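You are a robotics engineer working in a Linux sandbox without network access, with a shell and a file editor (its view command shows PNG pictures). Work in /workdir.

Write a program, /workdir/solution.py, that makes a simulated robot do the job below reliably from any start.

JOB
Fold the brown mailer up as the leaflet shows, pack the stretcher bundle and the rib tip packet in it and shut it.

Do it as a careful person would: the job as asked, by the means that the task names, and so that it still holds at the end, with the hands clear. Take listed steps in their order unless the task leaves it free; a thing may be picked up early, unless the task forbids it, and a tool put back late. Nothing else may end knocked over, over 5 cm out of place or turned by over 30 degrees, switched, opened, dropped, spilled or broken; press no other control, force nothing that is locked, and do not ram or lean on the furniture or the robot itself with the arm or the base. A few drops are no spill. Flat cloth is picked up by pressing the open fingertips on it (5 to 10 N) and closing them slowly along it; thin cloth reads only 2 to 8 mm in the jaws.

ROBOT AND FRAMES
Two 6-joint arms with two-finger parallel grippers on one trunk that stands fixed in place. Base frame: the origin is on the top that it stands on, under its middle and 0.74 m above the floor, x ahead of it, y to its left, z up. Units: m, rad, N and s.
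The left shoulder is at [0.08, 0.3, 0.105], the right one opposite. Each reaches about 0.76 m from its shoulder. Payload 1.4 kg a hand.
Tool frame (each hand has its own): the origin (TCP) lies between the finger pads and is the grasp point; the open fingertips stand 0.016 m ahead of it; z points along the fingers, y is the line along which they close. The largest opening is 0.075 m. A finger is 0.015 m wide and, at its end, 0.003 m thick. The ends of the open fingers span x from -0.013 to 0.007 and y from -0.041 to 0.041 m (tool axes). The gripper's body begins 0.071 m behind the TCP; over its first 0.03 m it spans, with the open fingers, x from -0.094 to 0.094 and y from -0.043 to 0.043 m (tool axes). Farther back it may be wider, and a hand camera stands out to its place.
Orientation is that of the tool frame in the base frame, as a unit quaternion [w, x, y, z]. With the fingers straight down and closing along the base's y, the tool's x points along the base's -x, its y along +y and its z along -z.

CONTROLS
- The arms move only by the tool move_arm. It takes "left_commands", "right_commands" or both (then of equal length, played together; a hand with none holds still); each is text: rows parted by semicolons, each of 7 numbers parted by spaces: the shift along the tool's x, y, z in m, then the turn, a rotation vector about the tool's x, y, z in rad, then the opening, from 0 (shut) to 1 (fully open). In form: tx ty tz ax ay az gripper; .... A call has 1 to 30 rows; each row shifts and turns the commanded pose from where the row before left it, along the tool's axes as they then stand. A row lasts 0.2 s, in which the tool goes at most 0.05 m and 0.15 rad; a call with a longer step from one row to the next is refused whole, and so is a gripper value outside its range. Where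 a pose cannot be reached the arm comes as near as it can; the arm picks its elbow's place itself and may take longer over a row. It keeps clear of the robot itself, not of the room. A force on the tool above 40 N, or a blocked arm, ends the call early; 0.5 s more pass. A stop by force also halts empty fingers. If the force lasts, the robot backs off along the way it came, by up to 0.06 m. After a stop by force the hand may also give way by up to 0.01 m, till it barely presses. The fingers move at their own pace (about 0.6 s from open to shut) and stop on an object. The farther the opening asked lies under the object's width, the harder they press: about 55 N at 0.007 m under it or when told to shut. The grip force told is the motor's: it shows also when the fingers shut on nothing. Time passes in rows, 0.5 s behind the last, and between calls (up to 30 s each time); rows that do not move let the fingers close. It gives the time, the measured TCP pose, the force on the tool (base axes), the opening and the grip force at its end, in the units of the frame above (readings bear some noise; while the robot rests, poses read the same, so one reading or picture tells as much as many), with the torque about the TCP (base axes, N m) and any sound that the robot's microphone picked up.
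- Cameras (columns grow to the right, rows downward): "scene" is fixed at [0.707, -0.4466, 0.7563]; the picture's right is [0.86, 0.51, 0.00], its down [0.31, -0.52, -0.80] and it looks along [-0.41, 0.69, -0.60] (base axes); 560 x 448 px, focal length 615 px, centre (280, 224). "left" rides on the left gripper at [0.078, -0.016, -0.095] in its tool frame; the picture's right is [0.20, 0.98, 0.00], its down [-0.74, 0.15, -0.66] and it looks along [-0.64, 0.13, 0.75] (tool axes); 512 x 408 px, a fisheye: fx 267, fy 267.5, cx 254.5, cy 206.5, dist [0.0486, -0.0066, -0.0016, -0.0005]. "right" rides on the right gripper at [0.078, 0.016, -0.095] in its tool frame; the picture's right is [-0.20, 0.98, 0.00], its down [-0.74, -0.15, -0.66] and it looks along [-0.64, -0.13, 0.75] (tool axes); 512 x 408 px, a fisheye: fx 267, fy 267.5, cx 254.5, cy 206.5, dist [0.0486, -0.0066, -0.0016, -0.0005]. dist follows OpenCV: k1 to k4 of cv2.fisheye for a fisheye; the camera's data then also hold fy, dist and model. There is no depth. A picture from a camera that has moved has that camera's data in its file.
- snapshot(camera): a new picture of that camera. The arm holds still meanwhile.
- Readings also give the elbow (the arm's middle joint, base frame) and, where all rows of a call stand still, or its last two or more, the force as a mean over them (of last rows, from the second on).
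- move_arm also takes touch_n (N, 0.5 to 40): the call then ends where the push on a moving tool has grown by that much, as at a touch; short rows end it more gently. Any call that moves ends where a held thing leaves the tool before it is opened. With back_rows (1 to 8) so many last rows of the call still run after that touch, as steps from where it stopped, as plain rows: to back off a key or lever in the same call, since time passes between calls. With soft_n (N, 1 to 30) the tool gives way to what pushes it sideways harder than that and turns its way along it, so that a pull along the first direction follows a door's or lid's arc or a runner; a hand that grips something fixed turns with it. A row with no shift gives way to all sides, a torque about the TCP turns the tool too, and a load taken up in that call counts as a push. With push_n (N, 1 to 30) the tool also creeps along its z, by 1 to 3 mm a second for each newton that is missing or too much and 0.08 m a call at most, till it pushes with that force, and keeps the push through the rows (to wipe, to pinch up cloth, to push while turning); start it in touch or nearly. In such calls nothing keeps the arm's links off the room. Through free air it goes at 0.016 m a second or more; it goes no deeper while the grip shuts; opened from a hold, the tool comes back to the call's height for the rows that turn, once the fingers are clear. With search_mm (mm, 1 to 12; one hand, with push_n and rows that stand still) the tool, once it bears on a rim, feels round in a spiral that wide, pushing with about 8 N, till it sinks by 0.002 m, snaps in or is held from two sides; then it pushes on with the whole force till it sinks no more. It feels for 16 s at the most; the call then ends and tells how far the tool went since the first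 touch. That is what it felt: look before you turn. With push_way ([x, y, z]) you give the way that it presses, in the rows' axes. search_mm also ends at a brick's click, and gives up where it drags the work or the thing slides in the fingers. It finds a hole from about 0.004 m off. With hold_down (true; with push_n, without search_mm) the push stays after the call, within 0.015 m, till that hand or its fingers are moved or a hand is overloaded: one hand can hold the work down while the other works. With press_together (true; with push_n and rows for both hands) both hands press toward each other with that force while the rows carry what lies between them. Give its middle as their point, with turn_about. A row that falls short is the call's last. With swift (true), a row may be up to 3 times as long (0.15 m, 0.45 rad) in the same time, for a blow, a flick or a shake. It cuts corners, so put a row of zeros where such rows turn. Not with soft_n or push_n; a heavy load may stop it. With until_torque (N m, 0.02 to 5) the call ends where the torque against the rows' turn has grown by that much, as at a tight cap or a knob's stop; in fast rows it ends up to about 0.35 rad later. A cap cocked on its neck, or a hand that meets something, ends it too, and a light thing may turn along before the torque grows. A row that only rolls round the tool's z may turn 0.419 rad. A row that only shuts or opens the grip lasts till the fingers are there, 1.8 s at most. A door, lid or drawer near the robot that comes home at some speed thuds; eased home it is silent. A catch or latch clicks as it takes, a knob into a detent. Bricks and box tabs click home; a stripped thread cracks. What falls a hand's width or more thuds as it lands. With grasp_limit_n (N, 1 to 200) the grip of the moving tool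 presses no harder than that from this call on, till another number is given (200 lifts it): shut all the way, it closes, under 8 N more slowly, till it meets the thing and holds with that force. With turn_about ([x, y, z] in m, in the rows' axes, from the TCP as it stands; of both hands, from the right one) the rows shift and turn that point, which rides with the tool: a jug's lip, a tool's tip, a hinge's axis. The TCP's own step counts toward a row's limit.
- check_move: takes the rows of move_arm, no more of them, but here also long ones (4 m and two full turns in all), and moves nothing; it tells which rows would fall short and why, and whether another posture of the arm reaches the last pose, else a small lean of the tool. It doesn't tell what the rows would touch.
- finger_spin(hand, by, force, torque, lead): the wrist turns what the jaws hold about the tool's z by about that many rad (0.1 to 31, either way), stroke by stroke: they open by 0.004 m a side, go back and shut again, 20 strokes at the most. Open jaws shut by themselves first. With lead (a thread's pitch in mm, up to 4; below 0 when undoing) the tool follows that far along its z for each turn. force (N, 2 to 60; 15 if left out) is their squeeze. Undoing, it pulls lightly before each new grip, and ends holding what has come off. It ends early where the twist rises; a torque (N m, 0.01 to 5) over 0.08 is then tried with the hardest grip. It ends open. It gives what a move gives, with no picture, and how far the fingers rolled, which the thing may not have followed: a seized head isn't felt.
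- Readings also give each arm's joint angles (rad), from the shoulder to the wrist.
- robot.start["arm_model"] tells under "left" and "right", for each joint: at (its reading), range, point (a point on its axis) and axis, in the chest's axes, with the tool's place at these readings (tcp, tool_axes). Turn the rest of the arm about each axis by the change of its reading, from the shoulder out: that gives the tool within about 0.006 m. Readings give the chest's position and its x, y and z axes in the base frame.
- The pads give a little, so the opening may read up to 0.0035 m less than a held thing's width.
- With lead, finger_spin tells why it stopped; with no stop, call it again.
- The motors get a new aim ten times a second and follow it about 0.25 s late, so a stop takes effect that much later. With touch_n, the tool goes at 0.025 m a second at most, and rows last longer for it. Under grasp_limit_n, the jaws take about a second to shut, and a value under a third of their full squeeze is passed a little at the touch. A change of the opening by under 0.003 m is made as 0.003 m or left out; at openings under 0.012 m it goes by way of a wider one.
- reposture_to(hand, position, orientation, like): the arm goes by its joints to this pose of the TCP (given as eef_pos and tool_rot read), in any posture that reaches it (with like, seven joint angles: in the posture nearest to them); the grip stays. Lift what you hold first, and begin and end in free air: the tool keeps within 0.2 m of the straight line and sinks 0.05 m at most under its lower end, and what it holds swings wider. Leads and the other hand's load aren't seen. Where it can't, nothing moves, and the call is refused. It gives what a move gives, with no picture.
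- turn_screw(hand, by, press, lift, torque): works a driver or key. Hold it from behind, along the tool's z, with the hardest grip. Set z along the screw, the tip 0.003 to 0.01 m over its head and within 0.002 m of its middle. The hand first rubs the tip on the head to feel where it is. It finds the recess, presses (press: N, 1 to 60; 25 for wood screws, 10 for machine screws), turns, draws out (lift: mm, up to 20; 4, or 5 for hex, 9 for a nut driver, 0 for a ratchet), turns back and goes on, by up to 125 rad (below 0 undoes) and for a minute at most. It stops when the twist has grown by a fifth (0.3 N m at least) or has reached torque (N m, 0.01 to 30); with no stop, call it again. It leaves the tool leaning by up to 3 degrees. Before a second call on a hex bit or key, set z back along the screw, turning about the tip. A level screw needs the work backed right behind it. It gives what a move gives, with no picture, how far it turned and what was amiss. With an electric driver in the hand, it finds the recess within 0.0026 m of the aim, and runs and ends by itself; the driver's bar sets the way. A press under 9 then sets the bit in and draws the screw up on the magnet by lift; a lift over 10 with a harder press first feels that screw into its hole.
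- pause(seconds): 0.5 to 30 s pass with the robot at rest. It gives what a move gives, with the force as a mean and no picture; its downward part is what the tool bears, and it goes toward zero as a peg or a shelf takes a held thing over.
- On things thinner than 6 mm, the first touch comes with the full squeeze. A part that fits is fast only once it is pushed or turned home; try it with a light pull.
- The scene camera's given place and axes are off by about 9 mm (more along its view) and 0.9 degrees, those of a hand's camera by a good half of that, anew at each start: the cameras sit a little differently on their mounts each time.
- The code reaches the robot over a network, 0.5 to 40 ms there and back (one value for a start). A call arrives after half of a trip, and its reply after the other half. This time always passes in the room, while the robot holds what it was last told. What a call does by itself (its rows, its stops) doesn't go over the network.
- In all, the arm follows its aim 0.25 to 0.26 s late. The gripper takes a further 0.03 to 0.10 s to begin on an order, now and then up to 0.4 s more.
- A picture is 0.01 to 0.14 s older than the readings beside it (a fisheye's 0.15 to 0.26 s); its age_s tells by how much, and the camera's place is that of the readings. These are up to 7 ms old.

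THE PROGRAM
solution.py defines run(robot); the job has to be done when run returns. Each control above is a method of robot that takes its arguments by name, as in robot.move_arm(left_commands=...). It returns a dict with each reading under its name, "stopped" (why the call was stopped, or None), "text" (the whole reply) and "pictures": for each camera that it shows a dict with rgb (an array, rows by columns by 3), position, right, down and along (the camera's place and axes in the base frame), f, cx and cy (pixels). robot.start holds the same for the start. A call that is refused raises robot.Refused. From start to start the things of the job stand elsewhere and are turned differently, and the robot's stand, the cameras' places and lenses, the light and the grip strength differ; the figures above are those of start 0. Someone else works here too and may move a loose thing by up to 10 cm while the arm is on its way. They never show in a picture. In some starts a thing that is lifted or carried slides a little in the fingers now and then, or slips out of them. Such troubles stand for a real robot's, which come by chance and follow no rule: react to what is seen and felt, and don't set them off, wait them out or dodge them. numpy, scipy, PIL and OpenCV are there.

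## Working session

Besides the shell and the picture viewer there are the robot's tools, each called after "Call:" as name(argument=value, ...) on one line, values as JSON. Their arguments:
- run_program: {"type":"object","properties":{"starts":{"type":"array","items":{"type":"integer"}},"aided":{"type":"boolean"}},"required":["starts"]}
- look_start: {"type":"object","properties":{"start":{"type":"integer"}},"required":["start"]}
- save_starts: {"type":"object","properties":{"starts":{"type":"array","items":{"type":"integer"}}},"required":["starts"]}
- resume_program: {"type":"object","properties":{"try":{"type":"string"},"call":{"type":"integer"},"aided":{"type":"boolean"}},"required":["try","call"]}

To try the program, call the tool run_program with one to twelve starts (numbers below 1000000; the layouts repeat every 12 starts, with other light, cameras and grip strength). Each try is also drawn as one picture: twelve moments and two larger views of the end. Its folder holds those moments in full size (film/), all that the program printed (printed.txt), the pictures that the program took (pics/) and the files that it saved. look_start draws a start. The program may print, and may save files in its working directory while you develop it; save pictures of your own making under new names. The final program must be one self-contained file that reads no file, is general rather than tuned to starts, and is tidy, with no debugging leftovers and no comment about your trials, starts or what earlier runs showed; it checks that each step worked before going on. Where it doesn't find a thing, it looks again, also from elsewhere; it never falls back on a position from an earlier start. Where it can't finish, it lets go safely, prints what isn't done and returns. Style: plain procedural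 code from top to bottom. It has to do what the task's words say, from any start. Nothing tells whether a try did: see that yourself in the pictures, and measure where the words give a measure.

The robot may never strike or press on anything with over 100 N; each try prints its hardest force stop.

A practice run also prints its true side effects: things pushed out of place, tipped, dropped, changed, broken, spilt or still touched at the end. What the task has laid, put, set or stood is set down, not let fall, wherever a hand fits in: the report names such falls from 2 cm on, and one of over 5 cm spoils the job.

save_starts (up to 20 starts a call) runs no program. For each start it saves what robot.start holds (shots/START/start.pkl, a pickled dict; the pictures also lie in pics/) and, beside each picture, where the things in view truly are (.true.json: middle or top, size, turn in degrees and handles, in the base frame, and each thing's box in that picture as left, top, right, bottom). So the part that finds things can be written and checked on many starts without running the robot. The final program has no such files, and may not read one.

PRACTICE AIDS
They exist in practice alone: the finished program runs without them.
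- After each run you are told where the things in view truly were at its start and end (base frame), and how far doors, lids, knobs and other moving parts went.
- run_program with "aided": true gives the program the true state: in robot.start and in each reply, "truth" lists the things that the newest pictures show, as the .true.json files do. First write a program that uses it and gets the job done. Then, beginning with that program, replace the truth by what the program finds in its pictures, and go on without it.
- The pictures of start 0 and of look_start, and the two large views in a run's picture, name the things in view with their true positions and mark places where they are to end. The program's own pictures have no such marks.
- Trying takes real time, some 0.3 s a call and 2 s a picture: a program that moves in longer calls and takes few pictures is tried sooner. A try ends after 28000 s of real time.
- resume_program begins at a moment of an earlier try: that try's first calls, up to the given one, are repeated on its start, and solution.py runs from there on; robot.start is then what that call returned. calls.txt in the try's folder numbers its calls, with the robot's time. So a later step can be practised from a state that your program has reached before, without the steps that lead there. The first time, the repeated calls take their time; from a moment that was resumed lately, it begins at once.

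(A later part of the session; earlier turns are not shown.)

```bash
cd /workdir && ls && ls src dev && wc -l src/* dev/dbg.py && cat src/10_arm.py
```

```text
__pycache__
dev
pics
runs
shots
solution.py
src
start0
dev:
L.py
N.py
aid.py
body.py
calib.pkl
dbg.py
e1.py
e10.py
e11.py
e2.py
e3.py
e4.py
e5.py
e6.py
e7.py
e8.py
e9.py
geo.py
geo2.py
hinge.py
lib0.py
mk
mk.sh
mont.py
probe_rows.pkl
r2.py
r3.py
r4.py
r5.py
r6.py
r7.py
r8.py
rect.py
replay.py
s1.py
s2.py
s3.py
s4.py
t1.py
t2.py
t3.py
t4.py
t5.py
t6.py
t7.py
u1.py
u10.py
u11.py
u12.py
u13.py
u14.py
u15.py
u16.py
u2.py
u3.py
u4.py
u5.py
u6.py
u7.py
u8.py
u9.py
v1.py
v2.py
v3.py
v4.py
v5.py
v6.py
vis0.py
vis1.py
w1.py
w2.py
w3.py
x1.py
x2.py

src:
10_arm.py
20_box.py
30_see.py
40_start.py
50_walls.py
60_sides.py
  290 src/10_arm.py
   93 src/20_box.py
  214 src/30_see.py
  119 src/40_start.py
  188 src/50_walls.py
  172 src/60_sides.py
   72 dev/dbg.py
 1148 total
"""Fold the mailer, pack the two goods in it and shut it."""
from collections import namedtuple
from types import SimpleNamespace

import cv2
import numpy as np
from scipy.optimize import least_squares
from scipy.spatial.transform import Rotation

rad, deg = np.radians, np.degrees
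SIDE = {'left': 1, 'right': -1}
OTHER = {'left': 'right', 'right': 'left'}
X, Y, Z = np.eye(3)
ZERO = np.zeros(3)
G = SimpleNamespace()       # what the program knows about the robot and the room


class Failed(Exception):
    """A step did not work."""


# ---------------------------------------------------------------- geometry

def V(*values):
    return np.array(values, float)


def unit(v):
    return v / (np.linalg.norm(v, axis=-1, keepdims=True) + 1e-12)


def sind(a):
    return np.sin(rad(a))


def cosd(a):
    return np.cos(rad(a))


def Rx(a):
    c, s = np.cos(a), np.sin(a)
    return np.array([[1, 0, 0], [0, c, -s], [0, s, c]])


def Ry(a):
    c, s = np.cos(a), np.sin(a)
    return np.array([[c, 0, s], [0, 1, 0], [-s, 0, c]])


def Rz(a):
    c, s = np.cos(a), np.sin(a)
    return np.array([[c, -s, 0], [s, c, 0], [0, 0, 1]])


def turn_of(R):
    return Rotation.from_matrix(R).as_rotvec()


def turned(v):
    return Rotation.from_rotvec(v).as_matrix()


def frame(z, y):
    """Tool axes with the fingers along z, closing as nearly along y as they can."""
    z = unit(z)
    y = unit(y - z * (y @ z))
    return np.column_stack([np.cross(y, z), y, z])


def downward(heading, lean=0, toward=None):
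    """Fingers down, the camera's side facing away from `heading`; the tips lean `toward` a heading (degrees)."""
    toward = heading if toward is None else toward
    return turned(rad(lean) * V(sind(toward), -cosd(toward), 0)) @ Rz(rad(heading)) @ Ry(np.pi)


# ---------------------------------------------------------------- the arms

JOINT_LOW = V(-2.583, -1.536, 0.035, -1.536, 0.035, -2.059)
JOINT_HIGH = V(3.019, 2.059, 3.054, 1.536, 3.107, 2.059)
STIFFNESS = V(80, 80, 80, 10, 11, 10)       # N m / rad
UPPER_ARM, FOREARM, WRIST, HAND = 0.264, V(-0.06, 0, 0.245), 0.074, V(0.044, 0, 0.1663)
TIP = V(0.002, 0, 0.015)                    # the shut fingers' end, in the tool frame


def foot(h):
    return V(0.06, 0.3 * SIDE[h], 0.105)


def links(h, q):
    """Each joint's point and axis, and the tool's pose."""
    s = SIDE[h]
    R1 = Rz(-s * q[0])
    R2 = R1 @ Ry(q[1])
    R3 = R2 @ Ry(q[2])
    R4 = R3 @ Ry(q[3])
    R5 = R4 @ Rx(-s * (q[4] - np.pi / 2))
    R6 = R5 @ Rz(-s * q[5])
    p2 = foot(h) + 0.02 * R1[:, 0]
    p3 = p2 + UPPER_ARM * R2[:, 2]
    p4 = p3 + R3 @ FOREARM
    p5 = p4 + WRIST * R4[:, 2]
    axes = [-s * Z, R2[:, 1], R2[:, 1], R2[:, 1], -s * R4[:, 0], -s * R6[:, 2]]
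    return np.array([foot(h), p2, p3, p4, p5, p5]), np.array(axes), p5 + R6 @ HAND, R6


def fk(h, q):
    return links(h, q)[2:]


def ik(h, p, R):
    """The joint angles for a tool pose, and how far they are from their limits."""
    s = SIDE[h]
    d = p - R @ HAND - foot(h)
    yaw = np.arctan2(d[1], d[0])
    M = Rz(-yaw) @ R
    pitch = np.arctan2(M[0, 2], M[2, 2]) % (2 * np.pi)
    M = Ry(-pitch) @ M
    side = np.arctan2(-M[1, 2], M[2, 2])
    M = Rx(-side) @ M
    r, z = np.hypot(d[0], d[1]) - 0.02 - WRIST * np.sin(pitch), d[2] - WRIST * np.cos(pitch)
    fore = np.linalg.norm(FOREARM)
    stretch = (r * r + z * z - UPPER_ARM ** 2 - fore ** 2) / (2 * UPPER_ARM * fore)
    bend = np.arccos(np.clip(stretch, -1, 1))
    q2 = np.arctan2(r, z) - np.arctan2(fore * np.sin(bend), UPPER_ARM + fore * np.cos(bend))
    q3 = bend + np.arctan2(-FOREARM[0], FOREARM[2])
    q = V(-s * yaw, q2, q3, pitch - q2 - q3, np.pi / 2 - s * side, -s * np.arctan2(M[1, 0], M[0, 0]))
    return q, min((q - JOINT_LOW).min(), (JOINT_HIGH - q).min(), 2 * (0.97 - stretch))


def balls(h, q):
    """The arm as a set of balls: middle and radius."""
    points, axes, p, R = links(h, q)
    elbow, wrist = points[2], points[3]
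    found = [[*(elbow + (wrist - elbow) * t), 0.05] for t in (0, 0.25, 0.5, 0.75)]
    found += [[*wrist, 0.042], [*(points[4] + 0.068 * SIDE[h] * axes[4]), 0.043]]
    for x, z, radius in ((-44, -170, 40), (-44, -125, 36), (-70, -85, 46), (-20, -85, 46), (84, -105, 22),
                         (35, -110, 15), (-25, -45, 32), (-3, -5, 18)):
        found.append([*(p + R @ V(x, 0, z) / 1000), radius / 1000])
    return np.array(found)


def room(h, aim):
    """How much room an arm has at an aim, in m: to its joints' limits, the trunk and both arms' feet."""
    q, spare = ik(h, aim.p, aim.R)
    body = balls(h, q)[4:]
    posts = np.array([(0, 0, 0.045), (*foot(h)[:2], 0.095), (*foot(OTHER[h])[:2], 0.05)])
    gaps = np.linalg.norm(body[:, None, :2] - posts[:, :2], axis=-1) - body[:, 3:] - posts[:, 2]
    return min(spare / 4, gaps.min())


def apart(left, right):
    """The gap between the two arms at their aims."""
    a, b = (balls(h, ik(h, aim.p, aim.R)[0]) for h, aim in zip(SIDE, (left, right)))
    return (np.linalg.norm(a[:, None, :3] - b[:, :3], axis=-1) - a[:, 3:] - b[:, 3]).min()


def read_pose(h):
    w, x, y, z = G.reply[h + '_tool_rot']
    return np.array(G.reply[h + '_eef_pos']), Rotation.from_quat([x, y, z, w]).as_matrix()


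def read_joints(h):
    return ik(h, *read_pose(h))[0]


def tool(h):
    """Where the tool truly is: the joints' readings are off by G.offset."""
    return fk(h, read_joints(h) + G.offset[h])


def width(h):
    return G.reply[h + '_width']


# A true tool pose, the opening (None: as it is), and the force and torque that the tool is to exert there.
Aim = namedtuple('Aim', 'p R grip force torque', defaults=(None, ZERO, ZERO))


def orders(h, aim):
    """The joint readings to ask for, such that the soft arm stands at the aim under its load."""
    q = ik(h, aim.p, aim.R)[0]
    points, axes, _, _ = links(h, q)
    load = (axes * (np.cross(aim.p - points, aim.force) + aim.torque)).sum(1)
    return q + load / STIFFNESS - G.offset[h]


def between(a, b, t):
    def mix(u, v):
        return u + (v - u) * t
    return Aim(mix(a.p, b.p), a.R @ turned(t * turn_of(a.R.T @ b.R)), b.grip,
               mix(a.force, b.force), mix(a.torque, b.torque))


def rows_needed(a, b, step):
    """How many rows take pose a to pose b, at `step` m or 3 * `step` rad a row."""
    far = max(np.linalg.norm(b[0] - a[0]), np.linalg.norm(turn_of(a[1].T @ b[1])) / 3)
    return max(1, int(np.ceil(far / step)))


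def play(tracks, **options):
    """Send each hand's list of aims as rows. Returns False where a touch ended them early."""
    plan = []
    now = dict(G.command)
    for aims in zip(*tracks.values()):
        poses = {h: fk(h, orders(h, aim)) for h, aim in zip(tracks, aims)}
        n = max(rows_needed(now[h], poses[h], 0.047) for h in tracks)
        for i in range(1, n + 1):
            plan.append({h: between(Aim(*now[h]), Aim(*poses[h], aim.grip), i / n) for h, aim in zip(tracks, aims)})
        now.update(poses)
    for first in range(0, len(plan), 30):
        rows = {h: [] for h in tracks}
        for row in plan[first:first + 30]:
            for h, aim in row.items():
                p, R = G.command[h]
                G.command[h] = aim.p, aim.R
                G.grip[h] = G.grip[h] if aim.grip is None else aim.grip
                values = [*R.T @ (aim.p - p), *turn_of(R.T @ aim.R), G.grip[h]]
                rows[h].append(' '.join('%.6f' % v for v in values))
        G.reply = G.robot.move_arm(**{h + '_commands': ';'.join(rows[h]) for h in rows}, **options)
        G.heard += str(G.reply.get('heard', ''))
        trouble = G.reply['stopped'] or next((v for k, v in G.reply.items() if 'reach' in k), None)
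        if trouble:
            for h in tracks:
                G.command[h], G.aim[h] = read_pose(h), Aim(*tool(h))
            if 'left the tool' in trouble or 'touch_n' in options and G.reply['stopped']:
                return False
            raise Failed('a move ended early: %s' % trouble)
    for h in tracks:
        G.aim[h] = tracks[h][-1]._replace(grip=None)
    return True


def move(step=0.04, options={}, **ways):
    """Take one hand or both along straight lines through their aims (equally many for both)."""
    tracks = {h: [] for h in ways}
    last = dict(G.aim)
    for aims in zip(*ways.values()):
        n = max(rows_needed(last[h], aim, step) for h, aim in zip(ways, aims))
        for h, aim in zip(ways, aims):
            tracks[h] += [between(last[h], aim, (i + 1) / n) for i in range(n)]
            last[h] = aim
    return play(tracks, **options)


def go(h, *aims, step=0.04, **options):
    return move(step, options, **{h: aims})


def swing(h, *aims):
    """Go through free air by the joints, which avoids their limits on the way."""
    track, last = [], G.aim[h]
    for aim in aims:
        a, b = ik(h, last.p, last.R)[0], ik(h, aim.p, aim.R)[0]
        n = max(1, int(np.ceil(np.abs(b - a).max() / 0.1)))
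        track += [Aim(*fk(h, a + (b - a) * (i + 1) / n), aim.grip) for i in range(n)]
        last = aim
    play({h: track})


def set_grip(h, opening, **options):
    play({h: [G.aim[h]._replace(grip=opening)]}, **options)


def shifted(aim, by):
    return aim._replace(p=aim.p + by)


def backed(aim, distance):
    """The aim drawn back along its fingers."""
    return shifted(aim, -distance * aim.R[:, 2])


def anchor(h, aim):
    """Go to an aim in free air in a way that also tells exactly what the arm's command is."""
    p, R = fk(h, orders(h, aim))
    x, y, z, w = Rotation.from_matrix(R).as_quat().tolist()
    G.reply = G.robot.reposture_to(hand=h, position=p.tolist(), orientation=[w, x, y, z])
    G.command[h], G.aim[h] = (p, R), aim._replace(grip=None)


def for_hand(h, p, R):
    """Poses are written for the right hand; the left one takes their mirror image."""
    M = np.diag([1.0, -SIDE[h], 1.0])
    return M @ p, M @ R @ M


def parked(h):
    return Aim(*for_hand(h, V(0.24, -0.52, 0.13), downward(-45)))
```

```bash
cd /workdir && cat src/20_box.py src/50_walls.py
```

```text
# ---------------------------------------------------------------- the mailer's shape
# Its frame: the origin under the middle of the bottom, x toward the front wall, z up. Sizes in mm.

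CARD = 0.003
Panel = namedtuple('Panel', 'parent point axis outline')


def cut_panels():
    ear = [(55.5, 97.3), (114, 97.3), (114, 100), (111.5, 126), (96, 145.3), (59, 145.3), (55.5, 141)]
    notch = [(116.5 - 11 * cosd(a), 11 * sind(a)) for a in range(-90, 91, 30)]
    tuck = [(-222, 86.5), (-262, 86.5), (-271, 84), (-277.5, 77.5), (-280, 68.5)]
    wing = [(-218, 89.4), (-120, 89.4), (-123, 108), (-132, 125), (-146, 138), (-164, 145), (-198, 145)]

    def oblong(x0, x1, y0, y1):
        return [(x0, y0), (x1, y0), (x1, y1), (x0, y1)]

    def mirrored(outline, x, y):
        return [(x * a, y * b) for a, b in outline[::x * y]]

    cuts = {'bottom': (None, (0, 0), Z, oblong(-54, 54, -100.7, 100.7)),
            'front': ('bottom', (54, 0), -Y, [(54, 97.3), (54, -97.3), (116.5, -97.3)] + notch + [(116.5, 97.3)]),
            'back': ('bottom', (-54, 0), Y, oblong(-117, -54, -97.3, 97.3)),
            'lid': ('back', (-117, 0), Y, oblong(-222, -117, -89.4, 89.4)),
            'tuck': ('lid', (-222, 0), Y, tuck + mirrored(tuck, 1, -1))}
    for h, s in SIDE.items():
        for name, parent, y, outline in (('front ear', 'front', 97.3, ear),
                                         ('back ear', 'back', 97.3, mirrored(ear, -1, 1)),
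                                         ('outer', 'bottom', 100.7, oblong(-54, 54, 100.7, 163.7)),
                                         ('top', h + ' outer', 163.7, oblong(-54, 54, 163.7, 170.7)),
                                         ('inner', h + ' top', 170.7, oblong(-50, 50, 170.7, 231)),
                                         ('wing', 'lid', 89.4, wing)):
            cuts[h + ' ' + name] = (parent, (0, s * y), s * X, mirrored(outline, 1, s))
    return {name: Panel(parent, V(*point, 500 * CARD) / 1000, axis, np.array(outline) / 1000)
            for name, (parent, point, axis, outline) in cuts.items()}


PANELS = cut_panels()


def panel_poses(box, folds):
    """Each panel's turn and shift out of the flat blank's frame, for a box pose and fold angles in degrees."""
    poses = {}
    for name, panel in PANELS.items():
        p, R = poses.get(panel.parent, box)
        fold = turned(panel.axis * rad(folds.get(name, 0)))
        poses[name] = p + R @ (panel.point - fold @ panel.point), R @ fold
    return poses


def inside(outline, points):
    a, b = outline[:, None], np.roll(outline, -1, 0)[:, None]
    x, y = points[:, 0], points[:, 1]
    cross = a[..., 0] + (y - a[..., 1]) * (b[..., 0] - a[..., 0]) / (b[..., 1] - a[..., 1] + 1e-12)
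    return (((a[..., 1] > y) != (b[..., 1] > y)) & (x < cross)).sum(0) % 2 == 1


def rim_points(step=0.004):
    """Points along every panel's rim: the panel's number, the place and the way outward."""
    found = []
    for k, panel in enumerate(PANELS.values()):
        for a, b in zip(panel.outline, np.roll(panel.outline, -1, 0)):
            n, (u, v) = max(1, int(np.linalg.norm(b - a) / step)), unit(b - a)
            found += [(k, [*(a + (b - a) * (i + 0.5) / n), CARD / 2], [v, -u, 0]) for i in range(n)]
    return [np.array(column) for column in zip(*found)]


RIM_PANEL, RIM_POINT, RIM_OUT = rim_points()


def first_hit(poses, eye, rays):
    """The number of the panel that each ray meets first (-1: none), and how far away."""
    nearest, which = np.full(len(rays), 9.0), np.full(len(rays), -1)
    for k, (name, (p, R)) in enumerate(poses.items()):
        o, d = (eye - p) @ R, rays @ R
        s = (CARD / 2 - o[2]) / np.where(np.abs(d[:, 2]) < 1e-9, 1e-9, d[:, 2])
        hit = (s > 0) & (s < nearest) & inside(PANELS[name].outline, o[:2] + s[:, None] * d[:, :2])
        nearest[hit], which[hit] = s[hit], k
    return which, nearest


def placed(h, x, y, heading):
    """A pose of the mailer on the table, written for work with the right hand."""
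    return for_hand(h, V(x, y, 0), Rz(rad(heading)))


def on_box(h, point, R, grip=None, force=ZERO, torque=ZERO, tip=ZERO, box=None):
    """The aim that puts the tool's point `tip` at a point (mm) of the mailer's frame, written for the right hand."""
    p, B = G.box if box is None else box
    M = np.diag([1.0, -SIDE[h], 1.0])
    point, R = for_hand(h, np.asarray(point, float) / 1000 - R @ tip, R)
    return Aim(p + B @ point, B @ R, grip, B @ M @ force, -SIDE[h] * B @ M @ torque)


# ---------------------------------------------------------------- the front and back walls

def spring(angle):
    """The moment (N m) that bends a long crease to this angle for the first time."""
    return 0.004 * angle + 0.04 * (angle > 0)


def resting(angle):
    """The angle that a crease springs back to."""
    return max(0.0, 0.6 * (angle - 8))


def blend(a, b, t):
    """A pose of the mailer on the way from one to another."""
    return between(Aim(*a), Aim(*b), float(np.clip(t, 0, 1)))[:2]


PRESS_POINTS = np.array([(x, s * y, 3) for s in (-1, 1) for x, y in
                         ((0, 200), (0, 133), (0, 75), (-35, 85), (85, 75), (-85, 75), (-85, 30), (82, 120), (-82, 120),
                          (-170, 65), (-178, 113))]) / 1000


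def pressing(point, R, box):
    return Aim(box[0] + box[1] @ point - R @ TIP, R, 0.0)


def drag_holds(target):
    """For each hand a place to press on the blank and a turn of the tool that leave room all the way to a target."""
    boxes = [blend(G.box, target, t) for t in (0, 0.5, 1)]
    turns = [downward(heading, lean, toward) for heading in range(0, 360, 45)
             for lean, toward in ((0, 0), (20, 0), (20, 70), (20, -70), (15, 140), (15, -140))]
    holds = {h: [] for h in SIDE}
    for point in PRESS_POINTS:
        if max((c + B @ point)[0] for c, B in boxes) < G.edge - 0.025:
            for h in SIDE:
                found = []
                for R in turns:
                    aims = [pressing(point, R, box) for box in boxes]
                    spare = room(h, shifted(aims[0], 0.04 * Z))
                    if spare > 0.03:
                        found.append((min(spare, *(room(h, aim) for aim in aims + [shifted(aims[2], 0.04 * Z)])), point, R, aims))
                holds[h] += [f for f in sorted(found, key=lambda f: -f[0])[:6] if f[0] > 0.03]
    best = (0, None)
    for left in holds['left']:
        for right in holds['right']:
            span = np.linalg.norm(left[1] - right[1])
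            worth = min(left[0], right[0], 0.07) + min(span, 0.3) / 5
            if span > 0.18 and worth > best[0] and all(apart(a, b) > 0.035 for a, b in zip(left[3], right[3])):
                best = worth, {'left': left[1:3], 'right': right[1:3]}
    return best[1]


def drag(holds, target, push=7.0):
    """Press on the flat blank with both hands and slide it to a target."""
    for h in SIDE:
        swing(h, shifted(pressing(*holds[h], G.box), 0.04 * Z))
    move(0.01, **{h: [pressing(*holds[h], G.box)._replace(force=-push * Z)] for h in SIDE})
    st('pressed', *SIDE)
    rub = {h: 0.6 * push * unit(pressing(*holds[h], target).p - G.aim[h].p) for h in SIDE}
    for t in (0.3, 0.6, 0.85, 1, 1):
        aims = {h: pressing(*holds[h], blend(G.box, target, t)) for h in SIDE}
        move(0.012, **{h: [aims[h]._replace(force=rub[h] - push * Z)] for h in SIDE})
        st('drag', *SIDE)
        for h in SIDE:
            rub[h] = np.clip(rub[h] + 150 * (aims[h].p - tool(h)[0]) * [1, 1, 0], -10, 10)
    move(0.01, **{h: [aims[h]._replace(force=-push * Z / 2), shifted(aims[h], 0.04 * Z)] for h in SIDE})
    for h in SIDE:
        swing(h, parked(h))


def drag_to_edge():
    """Slide the blank until a corner of its front wall stands out over the table's edge."""
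    goal = placed(G.first, G.edge - 0.04, 0.14, np.interp(G.edge, (0.3, 0.43), (-43, -52)))
    for attempt in range(7):
        shift, turn = gap_between(G.box, goal)
        print('drag', round(shift, 3), round(turn, 1))
        if shift < 0.012 and turn < 3.5:
            return
        for target in (blend(G.box, goal, share) for share in (1, 0.6, 0.3)):
            holds = drag_holds(target)
            if holds:
                drag(holds, target)
                break
        G.box = find_blank(look('scene'))
    raise Failed('the blank could not be brought to the edge of the table')


def on_front(h, angle, y, lean, grip=None, depth=44, press=0.0, moment=0.0, box=None):
    """The aim that pinches the front wall, standing at `angle`, `depth` mm from its crease."""
    up, inward = V(cosd(angle), 0, sind(angle)), V(-sind(angle), 0, cosd(angle))
    R = frame(sind(lean) * Y - cosd(lean) * up, inward)
    torque = np.cross(-depth / 1000 * up, -press * Z) - moment * Y
    return on_box(h, V(54, y, 1.5) + depth * up, R, grip, -press * Z, torque, box=box)


def fold_front():
    h = G.first
    pinch = on_front(h, 0, 60, 38, 0.45)
    pinch = pinch._replace(R=pinch.R @ Rz(rad(-4) * SIDE[h]))
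    swing(h, shifted(backed(pinch, 0.05), 0.1 * Z))
    go(h, backed(pinch, 0.05), pinch, step=0.02)
    st('at edge', h)
    set_grip(h, 0)
    st('pinched', h)
    home = placed(h, min(0.28, G.edge - 0.04), 0.14, 0)
    for part in (range(5, 45, 5), range(45, 100, 5), range(100, 151, 5)):
        go(h, *(on_front(h, a, 60, 38, press=2 + spring(a) / 0.1, moment=spring(a), box=blend(G.box, home, (a - 40) / 70))
                for a in part), step=0.02)
        st('fold', h)
    G.box = home
    go(h, *(on_front(h, a, 60, 38, press=(a - 80) / 10, moment=(a - 85) / 100) for a in range(145, 84, -10)), step=0.02)
    leave(h)
    G.folds['front'] = 80
    observe({'front': 15})


def on_back_ear(h, angle, grip=None, press=0.0, moment=0.0, box=None):
    """The aim that pinches the hand's own back ear, and the wing beside it, with the back wall at `angle`."""
    up, outward = V(-cosd(angle), 0, sind(angle)), V(-sind(angle), 0, -cosd(angle))
    bent = turned(-rad(np.interp(angle, (115, 150), (0, 14))) * up)
    R = bent @ frame(sind(57) * Y - cosd(57) * up, outward)
    torque = np.cross(0.035 * Y - 0.046 * up, -press * Z) + moment * Y
    return on_box(h, V(-54, -97, 1.5) + 46 * up - 23 * bent @ Y, R, grip, -press * Z, torque, box=box)


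def take_front(h, y, lean):
    """Pinch the standing front wall as a handle."""
    pinch = on_front(h, G.folds['front'], y, lean, 0.5)
    swing(h, backed(pinch, 0.07))
    go(h, pinch, step=0.02)
    set_grip(h, 0)
    st('front taken', h)


def leave(h, distance=0.06):
    """Let go, draw back and park."""
    set_grip(h, 0.45)
    go(h, backed(G.aim[h], distance))
    swing(h, parked(h))


def rolled(h, box, angle, pivot):
    """The mailer with a hand's own side lifted, turned about a line `pivot` mm beyond its middle."""
    point, R = for_hand(h, pivot / 1000 * Y, Rx(-rad(angle)))
    return box[0] + box[1] @ (point - R @ point), box[1] @ R


def work_place():
    return placed(G.first, min(0.29, G.edge - 0.025), 0.125, 8)


def tilt_blank():
    """Tip the blank by its front wall, so that the other hand can get at the back ear."""
    h, g = G.first, OTHER[G.first]
    take_front(g, 0, 25)
    way = [rolled(h, blend(G.box, placed(h, 0.315, 0.135, 12), t), 25 * t, 141) for t in np.linspace(0.2, 1, 5)]
    go(g, *(on_front(g, G.folds['front'], 0, 25, box=box) for box in way), step=0.015)
    st('raised', g)
    G.box = way[-1]
    observe({'front': 10, 'back': 4, g + ' outer': 15}, ANYWHERE)


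def fold_back():
    h, g = G.first, OTHER[G.first]
    pinch = on_back_ear(h, G.folds['back'], 0.5)
    swing(h, backed(pinch, 0.06))
    look(h)
    go(h, pinch, step=0.015)
    st('at ear', h)
    set_grip(h, 0)
    st('pinched', h)
    home = work_place()
    way = [(t, blend(G.box, home, t)) for t in np.linspace(0.2, 1, 5)]
    move(0.015, **{h: [on_back_ear(h, 55 * t, None, 2 * t, spring(55 * t), box) for t, box in way],
                   g: [on_front(g, 80, 0, 25, press=3 * t ** 3, box=box) for t, box in way]})
    st('down', h, g)
    G.box = home
    go(h, on_back_ear(h, 55, None, 6, spring(55)))
    leave(g)
    st('alone', h)
    for part in (range(60, 105, 5), range(105, 156, 5)):
        go(h, *(on_back_ear(h, a, None, 3 + spring(a) / 0.1, spring(a)) for a in part), step=0.02)
        st('fold', h)
        look('scene')
    go(h, *(on_back_ear(h, a, press=(a - 80) / 10, moment=(a - 85) / 100) for a in range(145, 84, -10)), step=0.02)
    leave(h)
    G.folds['back'] = 80
    observe({'back': 15, 'lid': 10})
```

```bash
cd /workdir && cat src/60_sides.py dev/dbg.py dev/x1.py dev/mk
```

```text
# ---------------------------------------------------------------- the side walls

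def pointing(heading, elevation, blade):
    """Tool axes with the fingers pointing down at `elevation` toward a heading, their broad side toward `blade`."""
    z = V(cosd(elevation) * cosd(heading), cosd(elevation) * sind(heading), -sind(elevation))
    return frame(z, np.cross(blade, z))


def ear_way(h, wall):
    """The aims with which the shut fingertips push an ear round its crease, well past square."""
    s = 1 if wall == 'front' else -1
    hinge = V(s * (54 + 18 / np.tan(rad(G.folds[wall]))), -97.3, 18)
    aims = []
    for angle, radius in ((-45, 42), (0, 31), (30, 29), (60, 28), (90, 28), (115, 29), (140, 33), (160, 38)):
        out, ahead = V(-s * sind(angle), -cosd(angle), 0), V(-s * cosd(angle), sind(angle), 0)
        R = pointing(100, 58, Y - 0.5 * X) if s > 0 else pointing(np.interp(angle, (0, 140), (85, 104)), 54, -Y - 0.05 * X)
        push = np.interp(angle, (0, 30, 160), (0, 2, 4 if s > 0 else 2.5)) * ahead
        aims.append(on_box(h, hinge + radius * out - 4 * ahead, R, 0.0, push, tip=TIP))
    return aims


def holding(g, box=None, press=8.0, angle=80):
    """The aim of the hand that holds the front wall upright."""
    return on_front(g, angle, -50, 35, press=press, box=box)


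def slide(g, box):
    """Slide the mailer to a place by its front wall and hold it down there."""
    go(g, holding(g, press=0), *(holding(g, blend(G.box, box, t), 0) for t in (0.33, 0.67, 1)), holding(g, box), step=0.02)
    G.box, G.folds['front'] = box, 80
    observe({'back': 10})


def fold_ear(h, wall):
    way = ear_way(h, wall)
    swing(h, backed(way[0], 0.08))
    go(h, way[0], step=0.02)
    st('at ear', h)
    go(h, *way[1:5], step=0.01)
    st('ear', h)
    go(h, *way[5:], step=0.01)
    st('ear', h)
    go(h, way[5], way[4]._replace(force=ZERO), backed(way[4]._replace(force=ZERO), 0.08), step=0.015)
    G.folds[h + ' ' + wall + ' ear'] = 85
    observe({h + ' ' + wall + ' ear': 15, 'back': 10})


# The inner fingertip's way round a side flap: its x, y and z and the opening (mm), the fingers' elevation and
# their tilt toward the front wall (degrees), and the push along y and z (N).
SCOOP = ((6, -245, 22, 0, 30, 0, 0, 0), (6, -197, 18, 0, 30, 0, 0, 0), (6, -180, 68, 0, 30, 0, 1, 1),
         (6, -160, 85, 20, 32, 0, 1, 1), (6, -145, 93, 42, 35, 0, 1, 0.5), (6, -128, 98, 62, 39, 0, 1.2, 0.5),
         (6, -100, 100, 62, 46, 0, 1.5, 0), (6, -76, 95, 62, 48, 0, 1.5, -1), (6, -64, 87, 56, 50, 0, 0.5, -1.5),
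         (6, -62, 75, 50, 62, 0, 0.5, -2))
ROLL = ((8, -180, 88, 62, 68, 18, 0, 0), (8, -145, 90, 62, 64, 18, 0.5, 0), (8, -112, 100, 62, 56, 18, 1.2, 0),
        (8, -76, 95, 62, 52, 18, 1.5, -1), (8, -64, 86, 55, 52, 18, 0.5, -1.5), (8, -62, 73, 48, 65, 18, 0.5, -2),
        (6, -62, 55, 43, 80, 16, 0.5, -3), (4, -64, 38, 40, 90, 12, 0, -2), (3, -68, 27, 35, 90, 10, 0, -1),
        (3, -81, 26, 22, 90, 10, 0, 0), (3, -96, 27, 0, 90, 10, 0, 0))


def roll_aim(h, x, y, z, opening, elevation, tilt, *push):
    R = Ry(rad(tilt)) @ pointing(np.interp(elevation, (40, 60), (85, 90)), elevation, X)
    return on_box(h, (x, y, z), R, opening / 75, V(0, *push), tip=TIP + opening / 2000 * Y)


def raise_side(h):
    """Get under the side flap, stand the outer wall up and begin to curl the rest over."""
    g = OTHER[h]
    way = [roll_aim(h, *point) for point in SCOOP]
    swing(h, shifted(way[0], 0.05 * Z))
    go(g, holding(g, press=0), holding(g, rolled(h, G.box, 17, 141 if h == G.first else 101), 0.5), step=0.015)
    st('rolled', g)
    go(h, *way[:2], step=0.015)
    go(g, holding(g), step=0.015)
    st('level', h, g)
    go(h, *way[2:6], step=0.015)
    move(0.012, **{h: way[6:8], g: [holding(g, angle=84), holding(g, angle=88)]})
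    st('up', h)
    go(h, *way[8:], step=0.012)
    st('curl', h)
    away = roll_aim(h, 6, -200, 100, 62, 50, 0, 0, 0)
    go(h, *way[8:5:-1], away, step=0.015)
    swing(h, parked(h))
    G.folds.update({h + ' outer': 46, h + ' top': 32, h + ' inner': 4})
    observe({h + ' outer': 15, h + ' top': 15})


def tip_on_box(h):
    """Where the middle between the fingertips is in the mailer's frame (mm), written for the right hand."""
    (p, R), (c, B) = tool(h), G.box
    return for_hand(h, 1000 * B.T @ (p + R @ TIP - c), R)[0]


def seat_tabs(h):
    """Squeeze the inner wall upright and rub it down, so that its tabs catch. Gives the wall's place."""
    set_grip(h, 0)
    st('squeezed', h)
    wall, aim = tip_on_box(h)[1], G.aim[h]
    set_grip(h, 0, grasp_limit_n=13)
    go(h, aim._replace(force=-30 * Z), aim._replace(force=-30 * Z), step=0.005)
    st('rubbed', h)
    go(h, aim._replace(force=-8 * Z), step=0.01)
    set_grip(h, 10.6 / 75, grasp_limit_n=200)
    st('eased', h)
    set_grip(h, 0.3)
    st('opened', h)
    go(h, roll_aim(h, 6, wall + 12, 88, 24, 90, 10, 0, 0), step=0.02)
    return wall


def press_top(h, wall):
    """Press on the wall's top until the tabs click."""
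    def on_top(y, z, push=0):
        return on_box(h, (8, y, z), pointing(90, 90, Rz(rad(60)) @ X), 0.0, -push * Z, tip=TIP)

    y = wall + 0.5
    go(h, on_top(y, 88), on_top(y, 74), step=0.02)
    y += wall + 0.5 - tip_on_box(h)[1]
    go(h, on_top(y, 74), on_top(y, 61), step=0.005)
    st('touch', h)
    G.heard = ''
    for push in (20, 28, 35):
        go(h, on_top(y, 63, push), on_top(y, 63, push), step=0.005)
        st('press', h)
        if 'click' in G.heard:
            break
    go(h, on_top(y, 63), on_top(y, 95), step=0.02)
    return 'click' in G.heard


def close_side(h):
    """Roll the inner wall over the ears and lock it."""
    way = [roll_aim(h, *point) for point in ROLL]
    swing(h, backed(way[0], 0.03))
    go(h, *way[:4], step=0.015)
    go(h, *way[4:], step=0.01)
    print(press_top(h, seat_tabs(h)))


def on_far_ear(h, angle, grip=None, press=0.0):
    """The aim that pinches the hand's own back ear from above, with the back wall at `angle`."""
    up, inward = V(-cosd(angle), 0, sind(angle)), V(sind(angle), 0, cosd(angle))
    R = frame(sind(39) * Y - cosd(39) * up, inward)
    return on_box(h, V(-54, -126, 1.5) + 44 * up, R, grip, -press * Z, np.cross(0.035 * Y - 0.042 * up, -press * Z))


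def square_back():
    """Hold the back wall upright, so that its ear lets the first side wall click home."""
    g = OTHER[G.first]
    box = placed(g, min(0.28, G.edge - 0.04), -0.035, 27)
    go(g, *(holding(g, blend(G.box, box, t), 0, 88) for t in (0, 0.25, 0.5, 0.75, 1)), step=0.02)
    G.box, G.folds['front'] = box, 81
    leave(g)
    observe({'back': 15, 'lid': 5})
    pinch = on_far_ear(g, G.folds['back'], 0.5)
    swing(g, backed(pinch, 0.06))
    go(g, pinch, step=0.015)
    st('at ear', g)
    set_grip(g, 0)
    go(g, *(on_far_ear(g, a, press=6) for a in np.linspace(G.folds['back'], 87, 4)), step=0.015)
    st('square', g)
    G.folds['back'] = 85
    observe({'back': 5})


def side_place(h, heading):
    return placed(h, min(0.26, G.edge - 0.08), 0.09 if h == G.first else -0.025, heading)


def hold_first():
    g = OTHER[G.first]
    take_front(g, -50, 35)
    slide(g, side_place(G.first, 10))
# ---- practice wrapper (never in the final program)
import pickle, traceback
D=SimpleNamespace(n=0,truth={},log=[],shots=[])
SHORT={'front':'fw','back':'bw','lid':'l','tuck':'lt','front ear':'fe','back ear':'be','outer':'ow','top':'wt','inner':'iw','wing':'lw'}
LONG={'front':'front wall','back':'back wall','lid':'lid','tuck':'tuck flap','front ear':'front ear','back ear':'back ear','outer':'outer wall','top':'wall top','inner':'inner wall','wing':'lid wing'}
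def tname(k):
    s,_,r=k.partition(' ')
    return 'brown mailer '+(OTHER[s]+' '+LONG[r] if s in SIDE else LONG.get(k,''))
def sname(k):
    s,_,r=k.partition(' '); return s[0].upper()+SHORT[r] if s in SIDE else SHORT[k]
def note(r):
    for t in r.get('truth') or []: D.truth[t['name']]=dict(t,n=D.n)
def strip(r): return {k:v for k,v in r.items() if k not in('pictures',)}
class Spy:
    def __init__(s,r): s.r=r; s.start=r.start; s.Refused=r.Refused; note(r.start)
    def __getattr__(s,name):
        def f(**k):
            D.n+=1; r=getattr(s.r,name)(**k); note(r)
            if name=='snapshot':
                c=k['camera']; D.shots.append(dict(n=D.n,name=c,camera=r['pictures'][c],truth=dict(D.truth),state=state(),tag=getattr(D,'tag','')))
            else:
                D.log.append(dict(n=D.n,name=name,r=strip(r),command=dict(getattr(G,'command',{})),truth=dict(D.truth)))
                for kk,v in r.items():
                    if v and ('reach' in kk or kk=='stopped' or 'sound' in kk or 'heard' in kk): print('  !',D.n,kk,str(v)[:160])
            return r
        return f
def state(): return pickle.loads(pickle.dumps({k:(strip(v) if k=='reply' else {h:tuple(a) for h,a in v.items()} if k=='aim' else v) for k,v in G.__dict__.items() if k!='robot'}))
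def true_box():
    m=D.truth['brown mailer']; R=Rz(rad(m['yaw']-90)); A=[];B=[]
    for k in ('front','back','lid','tuck','left outer','right outer','left top','right top','left inner','right inner'):
        t=D.truth.get(tname(k))
        if t and t.get('n')==m.get('n'): A.append(t['axis']); B.append(PANELS[k].axis)
    if m['tilt']>0 and len(A)>1 and np.linalg.matrix_rank(np.array(B))>1: R=Rotation.align_vectors(A,B)[0].as_matrix()
    p=V(*m['centre'])-R@V(0,0,0.0015)+getattr(G,'dbg_shift',0)
    if m['centre'][2]<0.0025: p[2]=0
    return p,R
def true_folds(): return {k:D.truth[tname(k)]['now'] for k in PANELS if k!='bottom' and tname(k) in D.truth}
def use_truth(): G.box=true_box(); G.folds=true_folds()
def st(tag='',*hands):
    s='%d %s'%(D.n,tag)
    if D.truth:
        c,B=true_box(); s+=' box %d,%d,%d th %.0f'%(*(1000*c).round(),heading_of(B))+(' pitch %.0f roll %.0f'%(-deg(B[2,0]),deg(B[2,1])) if B[2,2]<0.9998 else '')+' |'
        s+=' '.join('%s=%.0f%s'%(sname(k),a,'?'*(D.truth[tname(k)].get('n',0)<D.n)) for k,a in true_folds().items() if abs(a)>1.5)
    for h in hands:
        p,R=tool(h); c,B=true_box() if D.truth else G.box; a=G.aim[h]
        s+=' | %s tip %s err %s %.0fdeg w%.1f'%(h[0],(B.T@(p+R@TIP-c)*1000).round().astype(int),(B.T@(p-a.p)*1000).round().astype(int),deg(np.linalg.norm(turn_of(R@a.R.T))),1000*width(h))
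    print(s)
def info():
    chk(); G.dbg_shift=(G.box[0]-true_box()[0])*[1,1,0]; print('edge',round(G.edge,3),G.first,[deg(G.offset[h]).round(1).tolist() for h in SIDE])
def chk():
    c,B=true_box(); print('   est err mm',((G.box[0]-c)*1000).round(1),'deg',deg(turn_of(G.box[1]@B.T)).round(1))
def practice(robot,steps,resume=None):
    robot=Spy(robot)
    try:
        if resume:
            s=pickle.load(open('/workdir/runs/%s.pkl'%resume,'rb')); D.n=s.pop('n'); D.truth={**s.pop('truth'),**D.truth}; G.heard=''; G.__dict__.update(s); G.robot=robot
            G.aim={h:Aim(*a) for h,a in G.aim.items()}
        else: wake(robot)
        for step in steps:
            D.tag=getattr(step,'__name__',''); step()
            pickle.dump(dict(state(),n=D.n,truth=D.truth),open('s%d.pkl'%D.n,'wb')); st('== '+D.tag+' done')
    except Exception: print(traceback.format_exc()[-700:]); st('FAILED','left','right')
    finally: pickle.dump(dict(log=D.log,shots=D.shots),open('log.pkl','wb'))

_observe=observe
def observe(*a,**k):
    """vision, checked against the truth and then replaced by it"""
    try:
        _observe(*a,**k); c,B=true_box(); F=true_folds()
        print('   see: err',((G.box[0]-c)*1000).round().astype(int),deg(turn_of(G.box[1]@B.T)).round().astype(int),' '.join('%s%+.0f'%(sname(n),G.folds.get(n,0)-v) for n,v in F.items() if abs(G.folds.get(n,0)-v)>3))
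    except Failed as e: print('   see failed',e)
    if getattr(D,'cheat',True): use_truth()
def close(): close_side(G.first); look('right')
def run(robot): practice(robot,[close],'032_start5/s177')
#!/bin/bash
# practice build: src + dbg + experiment file
cd /workdir; cat src/[1-8]*.py dev/dbg.py "$@" > solution.py; python3 -m py_compile solution.py
```

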